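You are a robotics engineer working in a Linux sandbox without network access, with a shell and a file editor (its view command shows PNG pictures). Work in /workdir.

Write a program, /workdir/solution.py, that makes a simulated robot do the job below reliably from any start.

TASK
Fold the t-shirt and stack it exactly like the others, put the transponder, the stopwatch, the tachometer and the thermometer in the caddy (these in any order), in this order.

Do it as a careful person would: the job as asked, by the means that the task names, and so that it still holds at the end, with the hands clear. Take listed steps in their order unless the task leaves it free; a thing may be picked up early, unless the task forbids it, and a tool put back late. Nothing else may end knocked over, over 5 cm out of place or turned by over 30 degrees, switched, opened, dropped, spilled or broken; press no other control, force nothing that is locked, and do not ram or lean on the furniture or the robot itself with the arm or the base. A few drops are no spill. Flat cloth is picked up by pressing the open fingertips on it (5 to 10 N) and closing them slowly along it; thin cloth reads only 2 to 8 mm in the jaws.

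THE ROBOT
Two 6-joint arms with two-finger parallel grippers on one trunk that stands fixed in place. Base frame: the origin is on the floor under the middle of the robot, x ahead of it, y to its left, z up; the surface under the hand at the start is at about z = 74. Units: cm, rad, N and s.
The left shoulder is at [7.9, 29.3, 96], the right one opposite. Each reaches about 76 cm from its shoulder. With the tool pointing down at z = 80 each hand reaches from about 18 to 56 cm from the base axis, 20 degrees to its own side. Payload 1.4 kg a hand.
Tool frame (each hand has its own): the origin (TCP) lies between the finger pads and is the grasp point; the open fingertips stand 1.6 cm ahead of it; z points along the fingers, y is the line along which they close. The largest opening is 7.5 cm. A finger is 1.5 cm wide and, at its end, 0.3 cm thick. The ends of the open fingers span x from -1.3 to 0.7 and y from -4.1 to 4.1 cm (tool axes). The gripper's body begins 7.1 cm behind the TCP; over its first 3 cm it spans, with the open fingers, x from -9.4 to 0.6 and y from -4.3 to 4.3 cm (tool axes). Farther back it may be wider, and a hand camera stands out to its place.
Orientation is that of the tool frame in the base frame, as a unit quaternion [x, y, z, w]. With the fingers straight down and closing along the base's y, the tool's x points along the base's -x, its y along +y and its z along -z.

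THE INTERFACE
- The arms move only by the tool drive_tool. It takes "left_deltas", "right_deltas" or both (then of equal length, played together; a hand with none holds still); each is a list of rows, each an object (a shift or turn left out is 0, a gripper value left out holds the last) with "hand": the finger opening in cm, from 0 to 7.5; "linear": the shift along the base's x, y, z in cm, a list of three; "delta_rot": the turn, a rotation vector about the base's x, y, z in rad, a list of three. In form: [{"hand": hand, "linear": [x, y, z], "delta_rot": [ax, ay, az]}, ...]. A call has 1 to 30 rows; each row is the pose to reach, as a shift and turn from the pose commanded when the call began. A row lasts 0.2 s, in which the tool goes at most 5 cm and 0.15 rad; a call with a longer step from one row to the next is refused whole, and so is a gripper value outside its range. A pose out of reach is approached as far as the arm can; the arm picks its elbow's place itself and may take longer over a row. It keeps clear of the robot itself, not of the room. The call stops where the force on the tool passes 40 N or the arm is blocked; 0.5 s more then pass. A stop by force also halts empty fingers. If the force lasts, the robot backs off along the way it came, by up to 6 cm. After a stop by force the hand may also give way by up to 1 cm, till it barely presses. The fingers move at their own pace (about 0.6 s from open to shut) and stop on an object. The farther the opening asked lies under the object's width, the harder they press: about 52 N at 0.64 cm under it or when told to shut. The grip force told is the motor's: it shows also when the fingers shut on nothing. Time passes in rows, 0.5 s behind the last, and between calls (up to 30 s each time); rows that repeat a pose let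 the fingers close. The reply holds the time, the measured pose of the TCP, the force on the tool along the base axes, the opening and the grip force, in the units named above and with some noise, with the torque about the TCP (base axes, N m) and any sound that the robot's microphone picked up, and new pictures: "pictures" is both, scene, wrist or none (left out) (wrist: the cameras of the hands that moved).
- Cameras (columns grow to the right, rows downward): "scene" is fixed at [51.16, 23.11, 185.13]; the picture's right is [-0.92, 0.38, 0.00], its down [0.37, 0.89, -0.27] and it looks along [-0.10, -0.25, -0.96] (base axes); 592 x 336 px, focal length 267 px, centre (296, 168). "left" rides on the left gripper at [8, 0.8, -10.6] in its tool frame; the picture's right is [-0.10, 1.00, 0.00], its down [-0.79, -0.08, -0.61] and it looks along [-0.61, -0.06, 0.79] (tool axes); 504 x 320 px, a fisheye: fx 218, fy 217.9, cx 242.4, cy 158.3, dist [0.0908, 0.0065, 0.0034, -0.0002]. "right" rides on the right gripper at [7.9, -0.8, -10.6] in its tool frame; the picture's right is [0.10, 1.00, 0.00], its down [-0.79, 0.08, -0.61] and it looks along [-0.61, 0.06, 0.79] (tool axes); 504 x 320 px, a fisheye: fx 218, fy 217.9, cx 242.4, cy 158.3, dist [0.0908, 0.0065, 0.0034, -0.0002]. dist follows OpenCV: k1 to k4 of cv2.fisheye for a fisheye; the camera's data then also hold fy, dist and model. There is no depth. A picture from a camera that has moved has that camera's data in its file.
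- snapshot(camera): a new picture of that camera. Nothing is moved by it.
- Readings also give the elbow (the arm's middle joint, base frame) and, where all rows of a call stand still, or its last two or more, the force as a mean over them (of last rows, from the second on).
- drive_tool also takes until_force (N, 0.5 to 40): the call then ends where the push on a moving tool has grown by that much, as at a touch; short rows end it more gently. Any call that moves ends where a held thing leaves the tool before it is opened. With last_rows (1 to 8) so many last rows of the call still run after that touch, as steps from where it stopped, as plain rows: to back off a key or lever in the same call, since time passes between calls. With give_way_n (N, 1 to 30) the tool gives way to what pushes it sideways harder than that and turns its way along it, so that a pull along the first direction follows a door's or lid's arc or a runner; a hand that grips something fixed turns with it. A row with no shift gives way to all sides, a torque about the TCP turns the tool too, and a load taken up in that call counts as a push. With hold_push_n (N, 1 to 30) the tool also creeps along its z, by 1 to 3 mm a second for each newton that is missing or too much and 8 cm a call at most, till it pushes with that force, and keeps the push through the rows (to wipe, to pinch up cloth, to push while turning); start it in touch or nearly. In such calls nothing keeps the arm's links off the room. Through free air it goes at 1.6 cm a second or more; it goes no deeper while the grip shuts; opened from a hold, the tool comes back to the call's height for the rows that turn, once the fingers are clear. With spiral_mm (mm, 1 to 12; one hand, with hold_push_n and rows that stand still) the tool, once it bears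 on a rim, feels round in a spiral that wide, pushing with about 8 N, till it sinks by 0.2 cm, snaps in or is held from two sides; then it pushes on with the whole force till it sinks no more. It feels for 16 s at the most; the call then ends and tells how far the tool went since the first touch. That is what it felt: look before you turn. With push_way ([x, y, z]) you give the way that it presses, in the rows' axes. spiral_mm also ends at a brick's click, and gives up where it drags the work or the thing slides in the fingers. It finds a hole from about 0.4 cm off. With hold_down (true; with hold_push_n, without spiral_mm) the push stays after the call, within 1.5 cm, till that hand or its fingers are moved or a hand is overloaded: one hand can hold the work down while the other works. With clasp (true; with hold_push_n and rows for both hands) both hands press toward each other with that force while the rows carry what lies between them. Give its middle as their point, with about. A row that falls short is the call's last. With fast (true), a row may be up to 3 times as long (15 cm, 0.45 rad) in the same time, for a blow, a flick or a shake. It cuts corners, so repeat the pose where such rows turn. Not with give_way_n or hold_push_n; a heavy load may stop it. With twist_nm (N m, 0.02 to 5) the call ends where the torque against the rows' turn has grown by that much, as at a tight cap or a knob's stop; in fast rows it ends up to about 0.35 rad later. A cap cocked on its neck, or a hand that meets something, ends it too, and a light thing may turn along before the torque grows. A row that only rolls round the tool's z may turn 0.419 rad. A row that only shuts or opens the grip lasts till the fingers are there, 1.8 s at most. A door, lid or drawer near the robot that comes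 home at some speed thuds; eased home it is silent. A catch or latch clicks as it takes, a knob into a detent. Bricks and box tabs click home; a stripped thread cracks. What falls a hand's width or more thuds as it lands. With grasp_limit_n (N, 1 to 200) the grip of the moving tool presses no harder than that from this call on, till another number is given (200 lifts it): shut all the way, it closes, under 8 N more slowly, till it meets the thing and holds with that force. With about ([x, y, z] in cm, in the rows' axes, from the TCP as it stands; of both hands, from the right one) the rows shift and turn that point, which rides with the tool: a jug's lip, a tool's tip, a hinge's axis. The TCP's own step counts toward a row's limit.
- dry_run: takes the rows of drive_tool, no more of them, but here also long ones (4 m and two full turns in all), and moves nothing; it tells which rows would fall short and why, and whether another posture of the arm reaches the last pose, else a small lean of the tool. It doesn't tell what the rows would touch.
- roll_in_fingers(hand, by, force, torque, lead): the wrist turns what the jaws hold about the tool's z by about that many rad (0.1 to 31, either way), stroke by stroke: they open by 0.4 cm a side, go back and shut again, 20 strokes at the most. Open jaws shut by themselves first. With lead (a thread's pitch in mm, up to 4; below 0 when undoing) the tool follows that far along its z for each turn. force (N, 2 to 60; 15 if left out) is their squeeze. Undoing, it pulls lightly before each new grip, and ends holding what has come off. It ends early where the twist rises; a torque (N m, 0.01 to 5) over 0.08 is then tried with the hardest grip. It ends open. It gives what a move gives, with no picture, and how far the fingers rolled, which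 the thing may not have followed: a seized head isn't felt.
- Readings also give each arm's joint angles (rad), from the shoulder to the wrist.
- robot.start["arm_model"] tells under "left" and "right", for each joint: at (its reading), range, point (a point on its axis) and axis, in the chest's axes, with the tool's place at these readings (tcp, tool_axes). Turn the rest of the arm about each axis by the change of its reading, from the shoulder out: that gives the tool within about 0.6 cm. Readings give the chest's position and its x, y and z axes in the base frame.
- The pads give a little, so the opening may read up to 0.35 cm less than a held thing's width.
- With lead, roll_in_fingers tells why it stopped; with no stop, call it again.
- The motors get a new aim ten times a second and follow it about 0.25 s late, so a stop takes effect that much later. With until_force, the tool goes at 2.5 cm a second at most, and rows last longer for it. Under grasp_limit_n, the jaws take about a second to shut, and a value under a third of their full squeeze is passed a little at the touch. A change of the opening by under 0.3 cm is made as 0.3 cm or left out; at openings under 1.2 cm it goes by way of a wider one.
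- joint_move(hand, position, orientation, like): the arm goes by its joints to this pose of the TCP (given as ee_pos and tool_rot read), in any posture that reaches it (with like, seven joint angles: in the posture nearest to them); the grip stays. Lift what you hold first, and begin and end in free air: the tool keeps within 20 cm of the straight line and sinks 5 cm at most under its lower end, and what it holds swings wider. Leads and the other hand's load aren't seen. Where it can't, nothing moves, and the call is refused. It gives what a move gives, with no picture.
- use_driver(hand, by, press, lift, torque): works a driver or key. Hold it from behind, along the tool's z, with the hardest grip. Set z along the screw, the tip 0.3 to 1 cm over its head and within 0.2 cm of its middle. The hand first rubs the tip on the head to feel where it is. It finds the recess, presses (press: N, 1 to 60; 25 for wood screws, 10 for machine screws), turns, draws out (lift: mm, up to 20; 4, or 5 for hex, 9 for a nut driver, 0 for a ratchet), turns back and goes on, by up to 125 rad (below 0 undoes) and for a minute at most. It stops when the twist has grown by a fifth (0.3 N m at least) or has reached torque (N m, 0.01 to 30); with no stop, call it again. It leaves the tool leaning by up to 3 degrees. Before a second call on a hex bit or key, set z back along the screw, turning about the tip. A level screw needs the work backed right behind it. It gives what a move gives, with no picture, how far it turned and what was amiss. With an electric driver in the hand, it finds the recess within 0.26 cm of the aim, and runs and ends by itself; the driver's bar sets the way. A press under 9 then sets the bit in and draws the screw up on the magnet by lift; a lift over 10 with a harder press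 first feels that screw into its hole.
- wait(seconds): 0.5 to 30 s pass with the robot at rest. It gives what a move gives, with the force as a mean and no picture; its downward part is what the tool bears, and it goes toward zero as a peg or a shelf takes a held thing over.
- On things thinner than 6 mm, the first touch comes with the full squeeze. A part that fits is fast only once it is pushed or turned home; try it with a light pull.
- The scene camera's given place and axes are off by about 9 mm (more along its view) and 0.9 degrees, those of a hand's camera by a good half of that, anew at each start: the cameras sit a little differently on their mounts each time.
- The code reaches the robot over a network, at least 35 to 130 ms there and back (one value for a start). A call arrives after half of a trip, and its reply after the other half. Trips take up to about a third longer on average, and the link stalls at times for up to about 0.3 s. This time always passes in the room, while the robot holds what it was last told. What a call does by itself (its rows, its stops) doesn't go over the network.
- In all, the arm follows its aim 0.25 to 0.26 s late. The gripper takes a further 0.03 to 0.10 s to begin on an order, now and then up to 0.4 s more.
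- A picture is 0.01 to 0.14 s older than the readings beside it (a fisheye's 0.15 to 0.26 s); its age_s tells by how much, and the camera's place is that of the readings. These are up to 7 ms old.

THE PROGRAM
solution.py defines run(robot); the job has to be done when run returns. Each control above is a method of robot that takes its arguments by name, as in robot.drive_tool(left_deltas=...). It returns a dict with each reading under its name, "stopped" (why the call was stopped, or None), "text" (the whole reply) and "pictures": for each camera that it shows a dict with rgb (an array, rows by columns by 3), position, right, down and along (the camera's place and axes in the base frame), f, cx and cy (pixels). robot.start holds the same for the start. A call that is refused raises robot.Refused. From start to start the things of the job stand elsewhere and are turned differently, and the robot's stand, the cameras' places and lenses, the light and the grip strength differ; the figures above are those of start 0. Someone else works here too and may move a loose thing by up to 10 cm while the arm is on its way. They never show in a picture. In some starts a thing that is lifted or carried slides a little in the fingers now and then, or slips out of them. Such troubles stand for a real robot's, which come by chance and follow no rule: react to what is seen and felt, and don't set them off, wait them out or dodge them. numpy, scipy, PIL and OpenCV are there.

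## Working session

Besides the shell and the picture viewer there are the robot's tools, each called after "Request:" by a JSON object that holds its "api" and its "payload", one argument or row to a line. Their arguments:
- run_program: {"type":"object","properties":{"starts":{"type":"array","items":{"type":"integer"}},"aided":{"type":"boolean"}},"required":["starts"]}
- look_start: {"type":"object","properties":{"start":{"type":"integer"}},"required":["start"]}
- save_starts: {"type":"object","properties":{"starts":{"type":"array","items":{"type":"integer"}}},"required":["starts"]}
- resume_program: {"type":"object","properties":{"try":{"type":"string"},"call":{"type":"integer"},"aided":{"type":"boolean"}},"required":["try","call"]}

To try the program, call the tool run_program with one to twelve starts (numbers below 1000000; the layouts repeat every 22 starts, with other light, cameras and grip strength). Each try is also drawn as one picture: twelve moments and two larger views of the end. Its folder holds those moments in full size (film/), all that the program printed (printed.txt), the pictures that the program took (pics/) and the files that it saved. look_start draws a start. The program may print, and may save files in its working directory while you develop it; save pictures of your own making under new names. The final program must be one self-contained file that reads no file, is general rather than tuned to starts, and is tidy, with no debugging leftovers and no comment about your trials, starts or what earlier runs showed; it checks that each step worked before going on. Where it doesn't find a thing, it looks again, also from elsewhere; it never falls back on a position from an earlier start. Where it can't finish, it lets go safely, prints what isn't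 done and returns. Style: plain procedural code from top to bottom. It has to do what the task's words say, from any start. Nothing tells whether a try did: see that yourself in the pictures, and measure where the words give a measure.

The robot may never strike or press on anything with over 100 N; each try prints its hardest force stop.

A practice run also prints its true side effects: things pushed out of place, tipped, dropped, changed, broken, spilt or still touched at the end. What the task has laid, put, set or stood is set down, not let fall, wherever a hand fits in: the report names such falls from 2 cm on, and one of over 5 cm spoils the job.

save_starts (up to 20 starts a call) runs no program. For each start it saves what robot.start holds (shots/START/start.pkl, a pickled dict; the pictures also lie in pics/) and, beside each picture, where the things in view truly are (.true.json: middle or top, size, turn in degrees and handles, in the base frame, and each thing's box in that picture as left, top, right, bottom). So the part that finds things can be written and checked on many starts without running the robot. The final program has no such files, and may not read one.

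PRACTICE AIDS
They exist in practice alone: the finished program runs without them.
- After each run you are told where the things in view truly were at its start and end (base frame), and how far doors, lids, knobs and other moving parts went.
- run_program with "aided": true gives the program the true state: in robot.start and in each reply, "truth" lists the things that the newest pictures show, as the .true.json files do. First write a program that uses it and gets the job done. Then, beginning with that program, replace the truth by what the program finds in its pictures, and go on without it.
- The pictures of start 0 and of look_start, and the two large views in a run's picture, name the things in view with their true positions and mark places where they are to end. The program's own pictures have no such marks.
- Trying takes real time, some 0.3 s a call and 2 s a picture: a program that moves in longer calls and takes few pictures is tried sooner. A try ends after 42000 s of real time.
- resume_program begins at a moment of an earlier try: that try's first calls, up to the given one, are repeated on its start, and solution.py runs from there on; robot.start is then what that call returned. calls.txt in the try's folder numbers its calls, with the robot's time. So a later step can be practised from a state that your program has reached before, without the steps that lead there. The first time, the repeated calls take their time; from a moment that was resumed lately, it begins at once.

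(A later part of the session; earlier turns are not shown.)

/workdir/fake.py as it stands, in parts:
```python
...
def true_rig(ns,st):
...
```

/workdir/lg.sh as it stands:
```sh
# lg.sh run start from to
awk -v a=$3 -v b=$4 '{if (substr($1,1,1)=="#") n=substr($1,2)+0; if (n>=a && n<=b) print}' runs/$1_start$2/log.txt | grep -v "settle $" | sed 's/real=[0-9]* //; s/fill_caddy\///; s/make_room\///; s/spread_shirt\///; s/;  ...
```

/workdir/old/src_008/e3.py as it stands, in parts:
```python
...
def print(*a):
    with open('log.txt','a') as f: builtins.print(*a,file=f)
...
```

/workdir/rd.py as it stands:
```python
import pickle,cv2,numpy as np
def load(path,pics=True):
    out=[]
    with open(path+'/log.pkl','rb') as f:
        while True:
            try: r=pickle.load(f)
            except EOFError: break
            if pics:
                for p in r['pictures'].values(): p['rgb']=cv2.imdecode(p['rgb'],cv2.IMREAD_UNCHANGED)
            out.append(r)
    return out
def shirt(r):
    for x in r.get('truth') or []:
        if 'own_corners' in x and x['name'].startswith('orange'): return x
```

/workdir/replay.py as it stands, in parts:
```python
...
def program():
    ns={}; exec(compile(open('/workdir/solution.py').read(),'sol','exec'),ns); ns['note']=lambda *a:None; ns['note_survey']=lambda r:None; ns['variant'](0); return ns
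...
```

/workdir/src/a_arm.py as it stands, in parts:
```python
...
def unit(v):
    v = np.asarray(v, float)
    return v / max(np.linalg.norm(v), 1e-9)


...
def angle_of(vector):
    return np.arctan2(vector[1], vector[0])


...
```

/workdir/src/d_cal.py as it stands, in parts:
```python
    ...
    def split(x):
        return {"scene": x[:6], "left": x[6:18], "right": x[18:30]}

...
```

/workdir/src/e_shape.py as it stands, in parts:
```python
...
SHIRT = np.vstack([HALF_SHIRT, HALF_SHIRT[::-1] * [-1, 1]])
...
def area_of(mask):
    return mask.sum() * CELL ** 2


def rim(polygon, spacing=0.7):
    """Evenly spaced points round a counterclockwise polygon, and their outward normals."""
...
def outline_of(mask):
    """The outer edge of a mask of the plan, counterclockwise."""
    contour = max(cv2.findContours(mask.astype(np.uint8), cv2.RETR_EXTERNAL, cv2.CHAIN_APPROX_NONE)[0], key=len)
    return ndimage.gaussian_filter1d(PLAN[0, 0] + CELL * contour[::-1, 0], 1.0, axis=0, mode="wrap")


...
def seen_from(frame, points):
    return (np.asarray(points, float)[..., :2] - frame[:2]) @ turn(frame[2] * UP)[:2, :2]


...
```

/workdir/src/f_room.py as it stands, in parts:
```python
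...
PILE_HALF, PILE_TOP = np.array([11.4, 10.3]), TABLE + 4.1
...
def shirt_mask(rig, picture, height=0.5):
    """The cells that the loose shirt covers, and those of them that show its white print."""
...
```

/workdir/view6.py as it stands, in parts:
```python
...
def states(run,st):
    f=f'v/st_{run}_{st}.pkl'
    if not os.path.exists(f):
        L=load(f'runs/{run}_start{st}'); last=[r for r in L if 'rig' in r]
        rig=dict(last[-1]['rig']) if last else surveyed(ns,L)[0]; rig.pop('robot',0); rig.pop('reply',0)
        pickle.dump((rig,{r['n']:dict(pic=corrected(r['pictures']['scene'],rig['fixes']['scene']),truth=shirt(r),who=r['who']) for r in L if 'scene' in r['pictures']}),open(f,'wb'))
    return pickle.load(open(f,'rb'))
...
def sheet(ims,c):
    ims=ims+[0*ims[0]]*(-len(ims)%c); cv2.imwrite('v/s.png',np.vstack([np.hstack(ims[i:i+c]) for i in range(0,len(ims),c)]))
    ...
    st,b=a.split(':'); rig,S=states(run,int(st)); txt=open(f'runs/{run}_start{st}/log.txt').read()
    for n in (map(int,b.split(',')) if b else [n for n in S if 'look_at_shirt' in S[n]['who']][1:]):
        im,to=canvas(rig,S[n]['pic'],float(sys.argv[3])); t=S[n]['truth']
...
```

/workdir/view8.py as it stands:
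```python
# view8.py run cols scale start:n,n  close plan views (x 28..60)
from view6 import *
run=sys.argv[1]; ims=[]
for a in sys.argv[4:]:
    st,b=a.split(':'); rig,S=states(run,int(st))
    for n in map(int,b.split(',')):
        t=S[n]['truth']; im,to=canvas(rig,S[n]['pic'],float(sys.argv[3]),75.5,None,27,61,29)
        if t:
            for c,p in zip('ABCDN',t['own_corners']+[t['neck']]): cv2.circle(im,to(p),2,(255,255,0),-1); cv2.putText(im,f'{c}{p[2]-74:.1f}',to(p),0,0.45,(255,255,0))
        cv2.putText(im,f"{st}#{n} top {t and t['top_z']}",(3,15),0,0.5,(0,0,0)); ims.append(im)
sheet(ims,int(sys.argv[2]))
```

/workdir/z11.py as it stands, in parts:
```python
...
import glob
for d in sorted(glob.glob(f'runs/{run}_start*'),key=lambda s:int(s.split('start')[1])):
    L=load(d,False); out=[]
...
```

View /workdir/v/s.png

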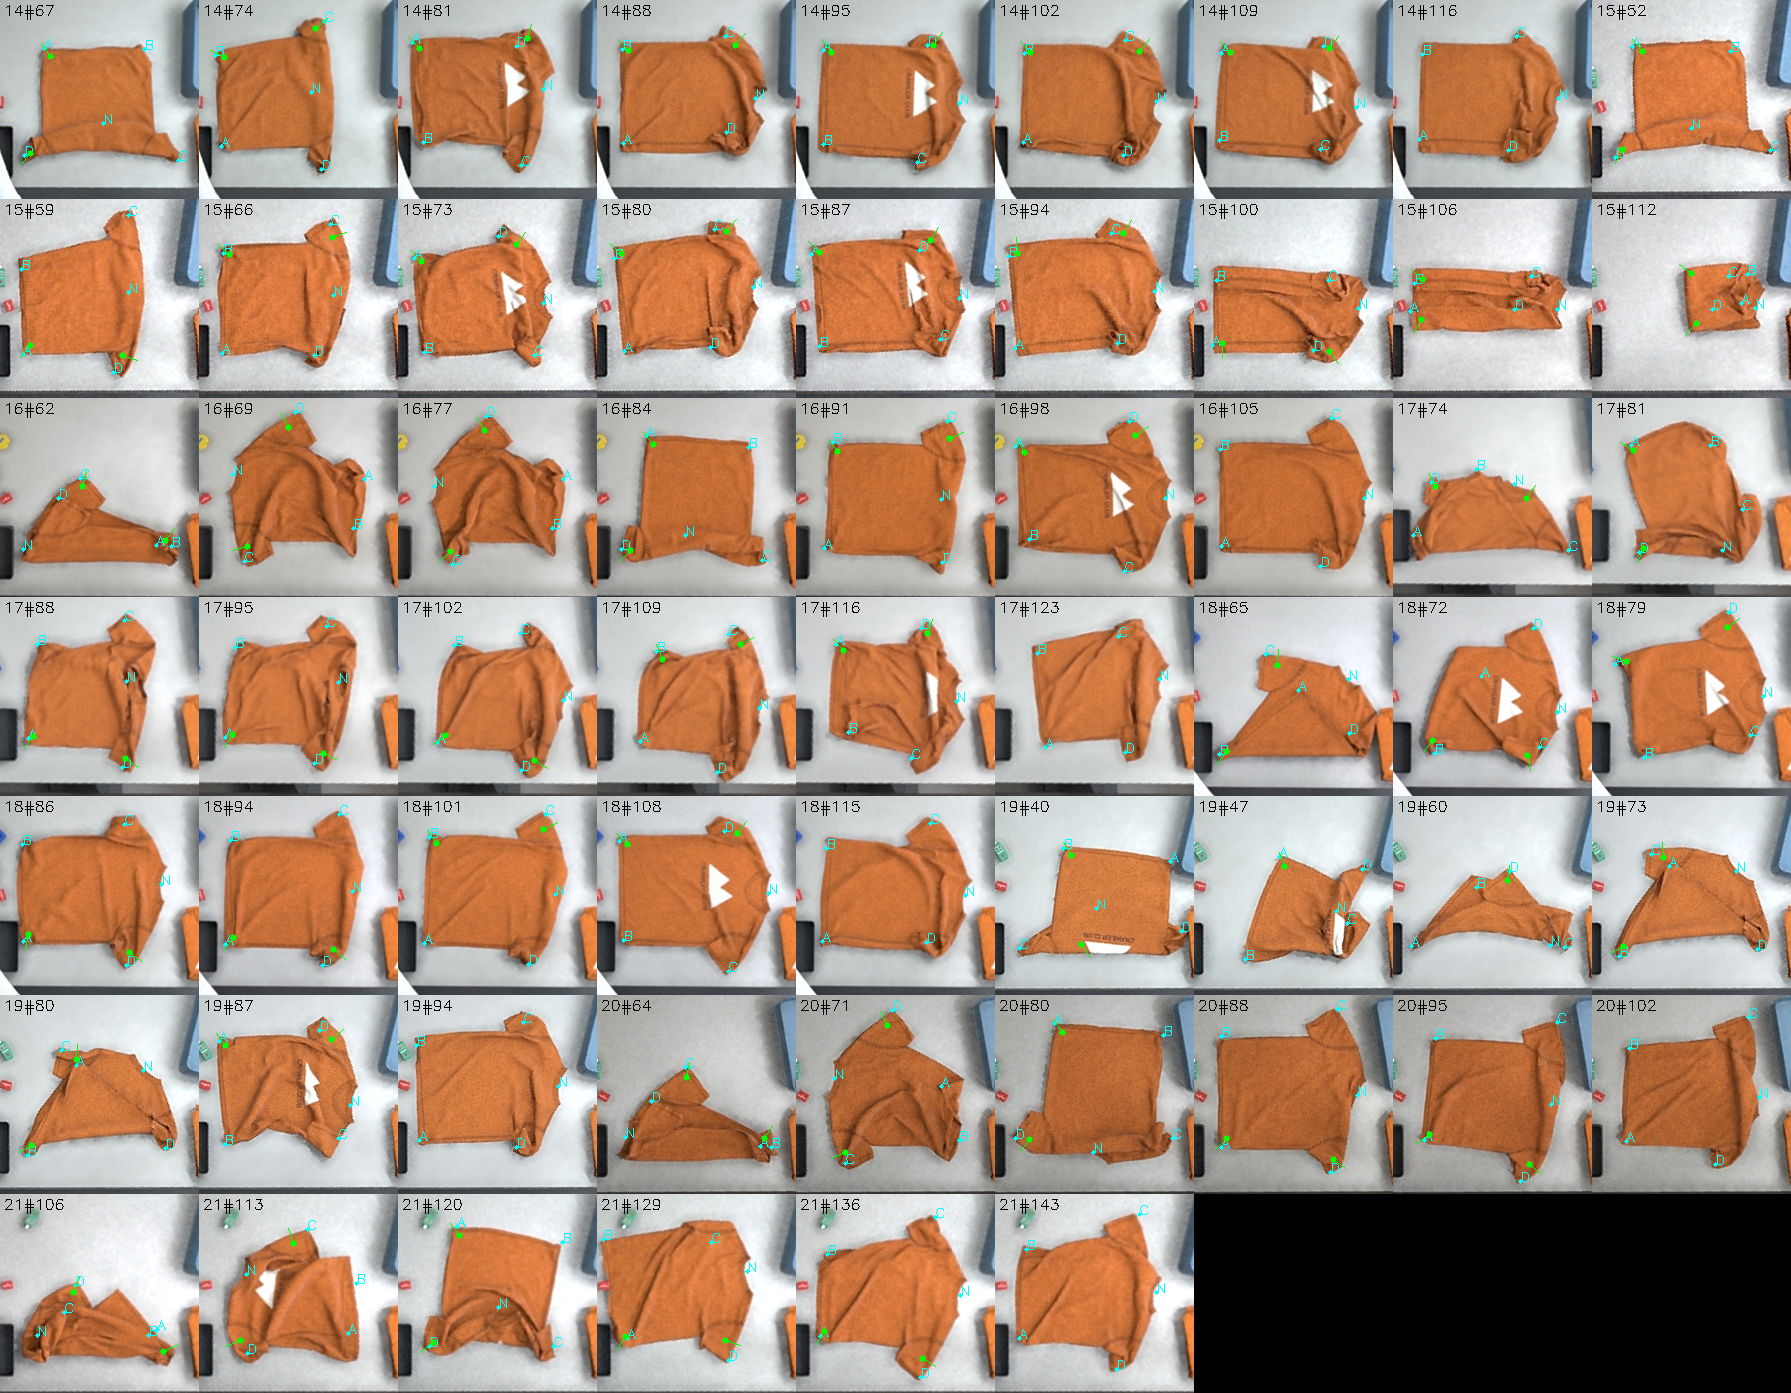

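```bash
cd /workdir; cat replay.py ds.py; ls v/*.pkl | tr '\n' ' '; ls runs | cut -d_ -f1 | uniq -c | tr '\n' ' '
```

```text
# replays a log's replies to the program (pictures and readings), for checking perception offline
import sys; sys.path.insert(0,'/workdir')
from rd import *
class End(Exception): pass
class Replay:
    Refused=End
    def __init__(s,L): s.L=L; s.i=0; s.start=L[0]
    def nxt(s,**k):
        s.i+=1
        if s.i>=len(s.L): raise End
        return s.L[s.i]
    drive_tool=snapshot=wait=nxt
    def dry_run(s,**k): return dict(text='every row')
def program():
    ns={}; exec(compile(open('/workdir/solution.py').read(),'sol','exec'),ns); ns['note']=lambda *a:None; ns['note_survey']=lambda r:None; ns['variant'](0); return ns
def new_rig(ns,robot):
    rig={"robot": robot, "reply": robot.start, "boxes": {"plate": ns['ROBOT_PLATE'],"bound":(0,300,0,1,1,0)}, "shut on cloth": set(),"failed grips":[],"fixes": {"scene": np.zeros(6), "left": np.zeros(12), "right": np.zeros(12)}}
    rig['aim']={s:ns['measured'](rig,s) for s in ns['SIDES']}; return rig
def surveyed(ns,L):
    rig=new_rig(ns,Replay(L)); pics=[]; rp=ns['raw_picture']
    ns['raw_picture']=lambda r,c:(pics.append(rp(r,c)),pics[-1])[1]
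    try: ns['survey'](rig)
    except (End,ns['GivenUp']) as e: print('ended',e)
    ns['raw_picture']=rp; return rig,pics
# dataset of laid states: scene pictures with a fix from the true places of items
import glob,re,pickle,sys
from rd import *
ns={}
exec(''.join(open(f'/workdir/src/{f}.py').read() for f in ('a_arm','b_move','c_cam','d_cal')),ns); globals().update({k:v for k,v in ns.items() if not k.startswith('__')})
def truefix(pics,truth):
    T={x['name']:x for x in truth[::-1]}; P=[];U=[]
    pl=T['folded club t-shirt']; a=np.radians(pl['yaw']+90)
    marks={n:np.r_[T[n]['centre'][:2],74+MARK_HEIGHT[n]] for n in INSTRUMENTS if n in T and n!='tachometer'}
    marks['print']=np.r_[pl['centre'][:2],78]-5.3*level(a)
    for p in pics:
        for n,m in marks.items():
            o=find_mark(p,n,m,6)
            if o is not None: P.append(m);U.append(project(p,mark_place(n,o)))
    if not P: return np.zeros(6)
    f=lambda x:np.r_[x[:3]/.7,x[3:]/.01,((project(moved_camera(pics[0],x),P)-U)/.7).ravel()]
    return optimize.least_squares(f,np.zeros(6),loss='soft_l1').x
if __name__=='__main__':
  out=[]
  for d in sorted(glob.glob('runs/00[78]_start*'),key=lambda d:(d[5:8],int(d.split('start')[1]))):
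    L=load(d); R=[r for r in L if 'scene' in r['pictures']]
    fix=truefix([r['pictures']['scene'] for r in R[:1]+[r for r in R if 'look' in r['who']][:1]],L[0]['truth'])
    pile=[x for x in L[0]['truth'] if x['name'].startswith('folded')][0]
    for r in R:
        t=shirt(r)
        if t and t['top_z']<86 and r['n']>0 and r.get('left_ee_pos',[0,30])[1]>24 and r.get('right_ee_pos',[0,-30])[1]<-24:
            out.append(dict(tag=f"{d[6:8]}.{d.split('start')[1]}#{r['n']}",pic=moved_camera(r['pictures']['scene'],fix),truth=t,pile=pile,all=L[0]['truth']))
  pickle.dump(out,open('v/ds.pkl','wb')); print([o['tag'] for o in out])
v/dry.pkl v/ds.pkl v/items.pkl v/st_010_0.pkl v/st_010_1.pkl v/st_010_10.pkl v/st_010_11.pkl v/st_010_2.pkl v/st_010_3.pkl v/st_010_4.pkl v/st_010_5.pkl v/st_010_6.pkl v/st_010_7.pkl v/st_010_8.pkl v/st_010_9.pkl v/st_017_0.pkl v/st_017_1.pkl v/st_017_10.pkl v/st_017_11.pkl v/st_017_2.pkl v/st_017_3.pkl v/st_017_4.pkl v/st_017_5.pkl v/st_017_6.pkl v/st_017_7.pkl v/st_017_8.pkl v/st_017_9.pkl v/st_018_10.pkl v/st_018_11.pkl v/st_018_12.pkl v/st_018_13.pkl v/st_018_14.pkl v/st_018_15.pkl v/st_018_16.pkl v/st_018_17.pkl v/st_018_18.pkl v/st_018_19.pkl v/st_018_20.pkl v/st_018_21.pkl       1 003       1 004       6 005       6 006      12 007      12 008      12 009      12 010       4 011       2 012       1 013       1 014      12 015      12 016      12 017      12 018 
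```

```bash
cd /workdir; export OMP_NUM_THREADS=1; cat > ds2.py <<'E'
# dataset of looks (masks + truth) from runs
from view6 import *
import glob
out=pickle.load(open('v/ds2.pkl','rb')) if os.path.exists('v/ds2.pkl') else []
for run in sys.argv[1:]:
  if run=='old':
    for o in pickle.load(open('v/ds.pkl','rb')):
        T={x['name']:x for x in o['all'][::-1]}; p=o['pile']; c=T['caddy']['centre'] if 'caddy' in T else [28,p['centre'][1]+72]
        rig=dict(boxes=dict(pile=(*p['centre'][:2],np.radians(p['yaw']+90),*PILE_HALF,PILE_TOP)),middle=(p['centre'][1]+c[1]+2.3)/2)
        m,w=shirt_mask(rig,o['pic'])
        if m is not None and area_of(m)>500: out.append(dict(tag=o['tag'],rig=rig,pic=o['pic'],truth=o['truth'],mask=m,white=w,who='old'))
    continue
  for d in sorted(glob.glob(f'runs/{run}_start*'),key=lambda d:int(d.split('start')[1])):
    st=int(d.split('start')[1])
    try: rig,S=states(run,st)
    except Exception as e: print(d,repr(e)); continue
    if 'middle' not in rig: print(d,'no middle'); continue
    for n,s in S.items():
        if 'look_at_shirt' in s['who'] and s['truth']:
            m,w=shirt_mask(rig,s['pic'])
            if m is not None and area_of(m)>500: out.append(dict(tag=f'{run[1:]}.{st}#{n}',rig=rig,mask=m,white=w,**s))
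pickle.dump(out,open('v/ds2.pkl','wb')); import collections; print(collections.Counter((o['tag'][:2],o['who']) for o in out))
E
time python3 ds2.py old 010 017 018; python3 - <<'E'
import pickle,numpy as np
from replay import *
from fake import *
ns=program()
for st in range(22):
    f,rig=true_rig(ns,st); B=rig['boxes']; m=rig['middle']
    print(st,'mid %.1f half gap %.1f'%(m,B['caddy'][1]-8-m),'caddy x %.0f a %.2f pile x %.0f a %.2f'%(B['caddy'][0],(B['caddy'][2]+.785)%1.571-.785,B['pile'][0],B['pile'][2]),end=' | ' if st%2==0 else '\n')
E
```

```text
Counter({('18', 'spread_shirt/look_at_shirt'): 80, ('10', 'spread_shirt/look_at_shirt'): 68, ('17', 'spread_shirt/look_at_shirt'): 57, ('08', 'old'): 25, ('17', 'fold_sides/look_at_shirt'): 23, ('10', 'look_at_shirt'): 15, ('07', 'old'): 10, ('18', 'fold_packet/fold_sides/look_at_shirt'): 8, ('17', 'look_at_shirt'): 4})
0 mid 3.1 half gap 25.6 caddy x 28 a 0.00 pile x 30 a 0.12 | 1 mid -2.8 half gap 26.4 caddy x 28 a 0.00 pile x 29 a 0.02
2 mid 0.7 half gap 28.1 caddy x 28 a 0.00 pile x 30 a -0.03 | 3 mid 5.6 half gap 28.1 caddy x 28 a 0.00 pile x 30 a 0.02
4 mid -4.4 half gap 28.1 caddy x 28 a 0.00 pile x 30 a 0.02 | 5 mid 6.0 half gap 27.7 caddy x 33 a 0.00 pile x 38 a 0.05
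6 mid 0.9 half gap 27.8 caddy x 28 a 0.00 pile x 32 a -0.07 | 7 mid 5.9 half gap 27.8 caddy x 28 a 0.00 pile x 30 a 0.03
8 mid -4.1 half gap 27.8 caddy x 28 a 0.00 pile x 29 a 0.03 | 9 mid 5.5 half gap 28.2 caddy x 28 a 0.00 pile x 31 a -0.02
10 mid 14.0 half gap 24.7 caddy x 28 a 0.00 pile x 31 a 0.05 | 11 mid -2.8 half gap 26.4 caddy x 28 a 0.00 pile x 30 a -0.02
12 mid 2.5 half gap 26.2 caddy x 28 a 0.00 pile x 30 a 0.09 | 13 mid -3.1 half gap 26.8 caddy x 28 a 0.00 pile x 30 a 0.05
14 mid -4.4 half gap 28.1 caddy x 28 a 0.00 pile x 30 a 0.02 | 15 mid 0.6 half gap 28.1 caddy x 28 a 0.00 pile x 30 a 0.02
16 mid 6.9 half gap 26.8 caddy x 28 a 0.00 pile x 29 a 0.05 | 17 mid -1.6 half gap 25.3 caddy x 33 a 0.00 pile x 35 a 0.09
18 mid 8.3 half gap 25.5 caddy x 28 a 0.00 pile x 30 a 0.05 | 19 mid 5.6 half gap 28.1 caddy x 28 a 0.00 pile x 30 a 0.02
20 mid -4.3 half gap 28.0 caddy x 28 a 0.00 pile x 29 a 0.00 | 21 mid -3.1 half gap 26.8 caddy x 28 a 0.00 pile x 31 a 0.07
real	0m16.849s
user	0m14.296s
sys	0m3.306s
```

```bash
cd /workdir; export OMP_NUM_THREADS=1; cat > n1.py <<'E'
from view6 import *
D=[o for o in pickle.load(open('v/ds2.pkl','rb'))]
segs=[]
for o in D:
    e=rim(outline_of(o['mask']),0.5)[0]; N=np.array(o['truth']['neck'][:2]); d=np.linalg.norm(e-N,axis=1); i=d.argmin()
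    o['nd']=d[i]
    if d[i]<3.5: segs.append((o['tag'],e[(i+np.arange(-36,37))%len(e)],N,d[i]))
print(len(D),len(segs),np.histogram([o['nd'] for o in D],[0,.5,1,1.5,2,2.5,3,4,6,30])[0])
ims=[]
for tag,s,N,d in segs:
    a=angle_of(s[36-14]-s[36+14]); fr=np.r_[s[36],a]; p=seen_from(fr,s); n=seen_from(fr,N)
    im=np.full((52,130,3),255,np.uint8); to=lambda q:np.round((np.c_[65+3.6*q[:,0],18-3.6*q[:,1]])*8).astype(np.int32)
    cv2.polylines(im,[to(SHIRT-[0,45.6])],False,(200,200,255),1,cv2.LINE_AA,3)
    cv2.polylines(im,[to(p)],False,(0,0,0),1,cv2.LINE_AA,3); cv2.circle(im,tuple(to(n[None])[0]),12,(255,0,0),-1,cv2.LINE_AA,3); cv2.putText(im,tag,(35,48),0,0.35,(0,100,0)); ims.append(im)
sheet(ims,12)
E
python3 n1.py
```

```text
290 265 [157  64  29   9   0   2   7   8  14]
```

View /workdir/v/s.png

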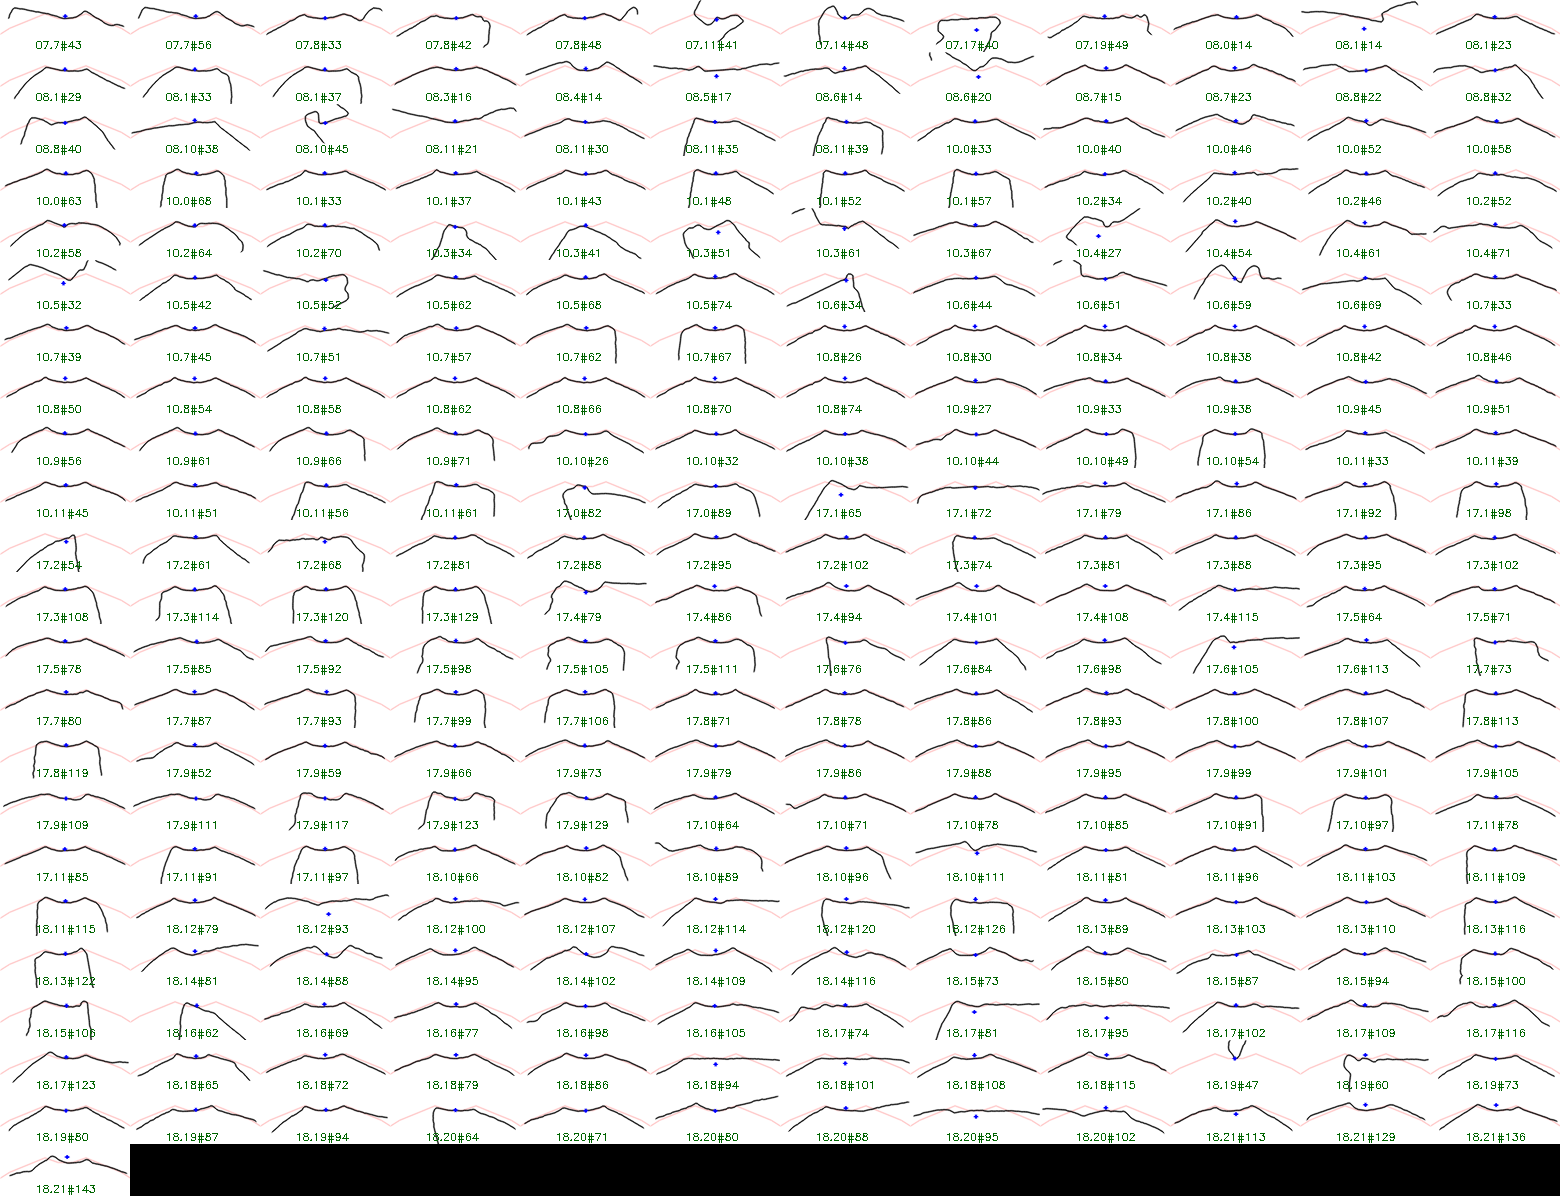

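```bash
cd /workdir; export OMP_NUM_THREADS=1; cat > n2.py <<'E'
from view6 import *
D=[o for o in pickle.load(open('v/ds2.pkl','rb')) if 'spread' in o['who'] or o['who']=='old']
for o in D:
    o['e'],n=rim(outline_of(o['mask']),0.5); o['n']=n@[1,1j]; o['N']=np.array(o['truth']['neck'][:2])
p,n=rim(SHIRT,0.5); c=np.linalg.norm(p-[0,45.6],axis=1).argmin(); T0=(n@[1,1j])[c-40:c+41]
def scores(o,T,L,bend):
    k=np.arange(-L,L+1); d=o['n'][(np.arange(len(o['n']))[:,None]+k)%len(o['n'])]/T[40+k]
    a=np.angle(d/d.mean(1,keepdims=True)); sl=a@k/(k@k); a=a-bend*sl[:,None]*k
    return np.sqrt((a**2).mean(1))
def ev(T,L,bend,show=False):
    tr=[];fa=[];segs=[]
    for o in D:
        s=scores(o,T,L,bend); d=np.linalg.norm(o['e']-o['N'],axis=1); near=d<3
        tr.append(s[near].min() if near.any() else 9); fa.append(s[d>4].min())
        if tr[-1]<0.16:
            i=np.where(near,s,9).argmin(); g=o['n'][(i+np.arange(-40,41))%len(s)]; segs.append(g/unit([g[20:61].mean().real,g[20:61].mean().imag]).dot([1,1j]))
    tr,fa=np.array(tr),np.array(fa); f=np.sort(fa[fa<tr])
    print(L,bend,'false wins',f[:6].round(3).tolist(),'true share under 1st/3rd false',(tr<f[0]).mean().round(2),(tr<f[2]).mean().round(2),'pct',np.percentile(tr,[10,30,50,70]).round(3).tolist())
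    a=np.median(np.angle(segs),0); return (a-a[::-1])/2
a=ev(T0,24,0)
print(np.angle(T0/1j)[40:].round(2).tolist()); print(a[40:].round(2).tolist())
xy=np.cumsum(0.5*np.exp(-1j*(a[40:-1]+a[41:])/2)); print([(round(z.real,1),round(z.imag,2)) for z in xy[1::2]])
for T in (T0,np.exp(1j*a)):
  for L in (18,22,26,30):
    for b in (0,0.5): ev(T,L,b)
E
python3 n2.py
```

```text
24 0 false wins [0.155, 0.177, 0.178, 0.183, 0.187, 0.192] true share under 1st/3rd false 0.49 0.53 pct [0.071, 0.102, 0.165, 0.268]
[0.0, -0.0, -0.01, -0.06, -0.17, -0.27, -0.32, -0.34, -0.34, -0.33, -0.3, -0.18, 0.06, 0.27, 0.37, 0.39, 0.39, 0.39, 0.39, 0.39, 0.39, 0.39, 0.39, 0.39, 0.39, 0.39, 0.39, 0.39, 0.39, 0.39, 0.39, 0.39, 0.42, 0.47, 0.53, 0.56, 0.56, 0.56, 0.56, 0.56, 0.56]
[0.0, -0.03, -0.07, -0.11, -0.16, -0.2, -0.23, -0.27, -0.33, -0.35, -0.32, -0.14, 0.15, 0.4, 0.48, 0.47, 0.42, 0.4, 0.4, 0.39, 0.4, 0.39, 0.39, 0.4, 0.4, 0.41, 0.42, 0.42, 0.42, 0.44, 0.46, 0.47, 0.46, 0.47, 0.48, 0.5, 0.52, 0.54, 0.55, 0.58, 0.61]
[(1.0, 0.03), (2.0, 0.14), (3.0, 0.34), (3.9, 0.61), (4.9, 0.94), (5.9, 1.05), (6.8, 0.71), (7.7, 0.26), (8.6, -0.13), (9.5, -0.51), (10.5, -0.9), (11.4, -1.29), (12.3, -1.69), (13.2, -2.09), (14.1, -2.52), (15.0, -2.96), (15.9, -3.42), (16.8, -3.9), (17.6, -4.41), (18.5, -4.96)]
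18 0 false wins [0.164, 0.165, 0.172, 0.181, 0.185, 0.192] true share under 1st/3rd false 0.53 0.54 pct [0.077, 0.108, 0.156, 0.261]
18 0.5 false wins [0.158, 0.161, 0.162, 0.162, 0.165, 0.171] true share under 1st/3rd false 0.56 0.56 pct [0.072, 0.094, 0.129, 0.237]
22 0 false wins [0.151, 0.181, 0.191, 0.194, 0.194, 0.198] true share under 1st/3rd false 0.49 0.57 pct [0.073, 0.105, 0.154, 0.268]
22 0.5 false wins [0.148, 0.176, 0.183, 0.186, 0.186, 0.191] true share under 1st/3rd false 0.52 0.58 pct [0.068, 0.094, 0.136, 0.242]
26 0 false wins [0.173, 0.173, 0.181, 0.181, 0.185, 0.187] true share under 1st/3rd false 0.52 0.52 pct [0.07, 0.102, 0.161, 0.267]
26 0.5 false wins [0.156, 0.18, 0.181, 0.185, 0.187, 0.189] true share under 1st/3rd false 0.52 0.55 pct [0.065, 0.094, 0.146, 0.241]
30 0 false wins [0.173, 0.175, 0.181, 0.182, 0.194, 0.196] true share under 1st/3rd false 0.51 0.51 pct [0.078, 0.101, 0.162, 0.303]
30 0.5 false wins [0.173, 0.178, 0.178, 0.18, 0.182, 0.194] true share under 1st/3rd false 0.53 0.54 pct [0.068, 0.095, 0.151, 0.262]
18 0 false wins [0.163, 0.179, 0.191, 0.192, 0.194, 0.195] true share under 1st/3rd false 0.54 0.57 pct [0.055, 0.093, 0.139, 0.278]
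18 0.5 false wins [0.159, 0.162, 0.165, 0.168, 0.169, 0.172] true share under 1st/3rd false 0.56 0.56 pct [0.049, 0.078, 0.121, 0.241]
22 0 false wins [0.15, 0.178, 0.187, 0.187, 0.194, 0.194] true share under 1st/3rd false 0.5 0.57 pct [0.052, 0.092, 0.15, 0.281]
22 0.5 false wins [0.15, 0.174, 0.174, 0.176, 0.177, 0.185] true share under 1st/3rd false 0.52 0.57 pct [0.049, 0.083, 0.128, 0.251]
26 0 false wins [0.167, 0.171, 0.183, 0.184, 0.187, 0.193] true share under 1st/3rd false 0.5 0.53 pct [0.051, 0.09, 0.167, 0.278]
26 0.5 false wins [0.159, 0.171, 0.18, 0.184, 0.187, 0.19] true share under 1st/3rd false 0.52 0.55 pct [0.048, 0.083, 0.152, 0.249]
30 0 false wins [0.165, 0.179, 0.181, 0.183, 0.185, 0.192] true share under 1st/3rd false 0.5 0.52 pct [0.053, 0.09, 0.163, 0.303]
30 0.5 false wins [0.164, 0.177, 0.178, 0.184, 0.187, 0.189] true share under 1st/3rd false 0.52 0.54 pct [0.052, 0.085, 0.147, 0.267]
```

```bash
cd /workdir; export OMP_NUM_THREADS=1; grep -n "_GRIP = " old/*/h_spread.py old/*/*/h_spread.py 2>/dev/null | cut -c1-150; python3 view6.py 017 10 2.8 1: 2: 3: 4: 5: 6: 7: 8: 10: 11:
```

```text
old/018/h_spread.py:7:HEM_GRIP = np.array([[13.9, 2.0], [23.0, -7.0]])
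old/018/h_spread.py:8:SLEEVE_GRIP = np.array([[21.0, 36.2], [25.0, 42.5]])
old/018/h_spread.py:9:CUFF_GRIP = np.array([[22.5, 35.2], [26.5, 41.5]])
```

View /workdir/v/s.png

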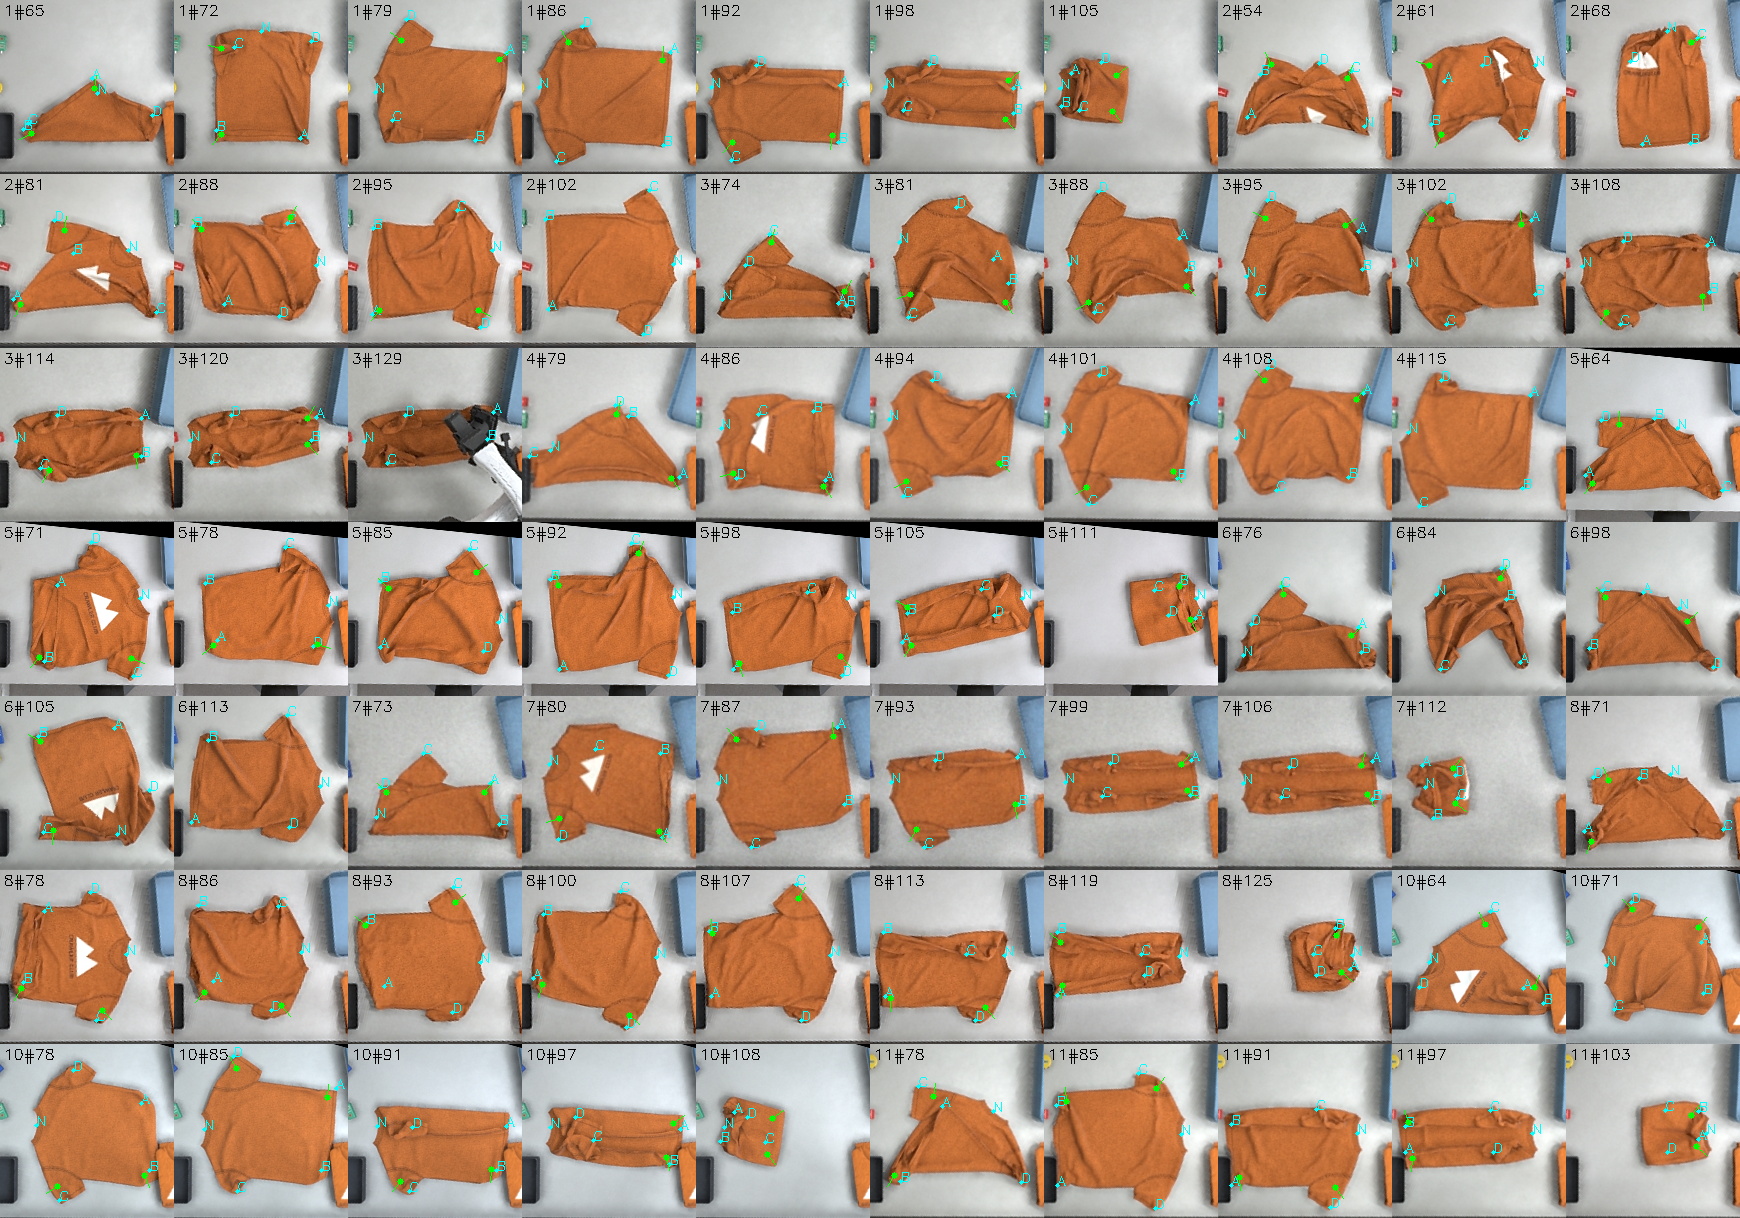

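```bash
cd /workdir; export OMP_NUM_THREADS=1; python3 view8.py 018 3 9 11:103,109,115 13:110,116,122 12:114,120,126; sh lg.sh 018 11 103 115 230 | grep -v "^DRY"
```

```text
#103 t=None look_at_shirt 
LOOK A[30.4 20.1 75.1] B[62.4 20.7 74.2] C[71. -14.8 75.2] D[25.7 -10.3 75.3] N[45.2 -24.7 74.2] top 77.6 open 0.91
MATCH [46.89, 21.29, 3.1] agree 0.82 area 1652.6875 white 0.0 False
FLAT missing [0.0, 32.25] outside 0.0 awkward 0.1
HALF -1 [17.2 17.2 17. 16.9 23.6 26.4 25.4]
FOLD {'left': array([-9.5, 0.4]), 'right': array([-21. , -0.1])} cost 0.78
PINCH {'left': (array([60.9, 18.3]), -3.18, [0.09, -0.19, -0.98], -4.46), 'right': (array([67.4, -15.5]), -3.78, [0.49, 0.38, -0.78], 0.61)}
#104 t=232.8 fold_packet/fold_sides/fold_side/fold_over/pinch L[63.1 19.2 76. ] F[-6 1 7] g5.22/0 R[68. -18.1 75.7] F[-4 0 6] g5.16/0 
#105 t=234.9 fold_packet/fold_sides/fold_side/fold_over/pinch L[61.4 18.7 75.9] F[0 0 4] g0.24/55 R[67.3 -16.7 75.8] F[3 -2 7] g0.21/60 
#106 t=239.4 fold_packet/fold_sides/fold_side/fold_over/glide L[50.3 18.7 77.1] F[1 0 2] g0.24/54 R[45.3 -15.1 77.1] F[-1 0 3] g0.21/59 
LANDED {'left': array([0. , 0. , 0.1]), 'right': array([0.3, 0.2, 0.4])}
#107 t=241.5 fold_packet/fold_sides/fold_side/fold_over/let_go L[44.7 18.9 85.5] F[-1 0 -2] g3.54/0 R[39.7 -15.1 85.8] F[1 -1 -2] g3.51/0 
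#108 t=246.0 fold_packet/fold_sides/look_at_shirt/withdraw L[22. 36.7 100.9] F[0 -1 -2] g3.54/0 R[22.1 -41.9 100.9] F[2 0 0] g3.51/0 
#109 t=None fold_packet/fold_sides/look_at_shirt 
LOOK A[29.8 20.6 74.4] B[49. 20.1 75.7] C[47. -13.6 76.1] D[23.2 -10.8 74.9] N[44.8 -25.3 74.2] top 77.9 open 0.68
HALF -1 [7.9 8.2 8.2 8.3 8.7 8.7 8.6]
HALF 1 [17.3 17.4 17.4 17.4 17.2 22.2 21.8]
FOLD {'left': array([9. , -0.4]), 'right': array([14.1, -1.6])} cost 0.14
PINCH {'left': (array([32.1, 18.9]), -0.04, [0.06, -0.0, -1.0], -1.61), 'right': (array([26.6, -14.7]), 0.56, [-0.04, 0.21, -0.98], -4.29)}
#110 t=251.9 fold_packet/fold_sides/fold_side/fold_over/pinch L[28.8 18.5 75.7] F[0 0 3] g5.25/0 R[23.9 -16.5 75.9] F[0 -1 7] g5.19/0 
#111 t=254.6 fold_packet/fold_sides/fold_side/fold_over/pinch L[31. 18.5 75.8] F[-4 0 8] g0.33/59 R[25.6 -15.4 75.8] F[-2 0 10] g0.21/59 
#112 t=258.1 fold_packet/fold_sides/fold_side/fold_over/glide L[42. 18.2 78. ] F[-1 0 0] g0.3/59 R[41.3 -16.4 77.7] F[-4 0 2] g0.21/59 
LANDED {'left': array([0.2, -0. , 0.2]), 'right': array([-0. , 0.1, 0.1])}
#113 t=260.2 fold_packet/fold_sides/fold_side/fold_over/let_go L[47.2 17.6 87.2] F[1 0 -1] g3.51/0 R[46.6 -16.9 86.6] F[-1 0 -1] g3.51/0 
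#114 t=263.5 fold_packet/fold_sides/look_at_shirt/withdraw L[22. 36.6 101. ] F[2 -1 -1] g3.51/0 R[22. -41.8 100.7] F[0 1 -2] g3.51/0 
#115 t=None fold_packet/fold_sides/look_at_shirt 
LOOK A[44. 19.8 75.2] B[48.5 20.3 75.7] C[48.7 -14. 76.1] D[41. -11.6 78.2] N[44.9 -25.4 74.2] top 78.8 open 0.5
HALF 1 [10.2 10.4 10.7 10.9 10.9 11. 10.9]
FOLD {'right': array([-1. , -40.3]), 'left': array([-0.2, -40.5])} cost 0.31
PINCH {'right': (array([39.5, 18.6]), -0.6, [0.25, 0.51, -0.82], 1.32), 'left': (array([51.2, 18.5]), -2.37, [-0.02, -0.16, -0.99], -0.68)}
```

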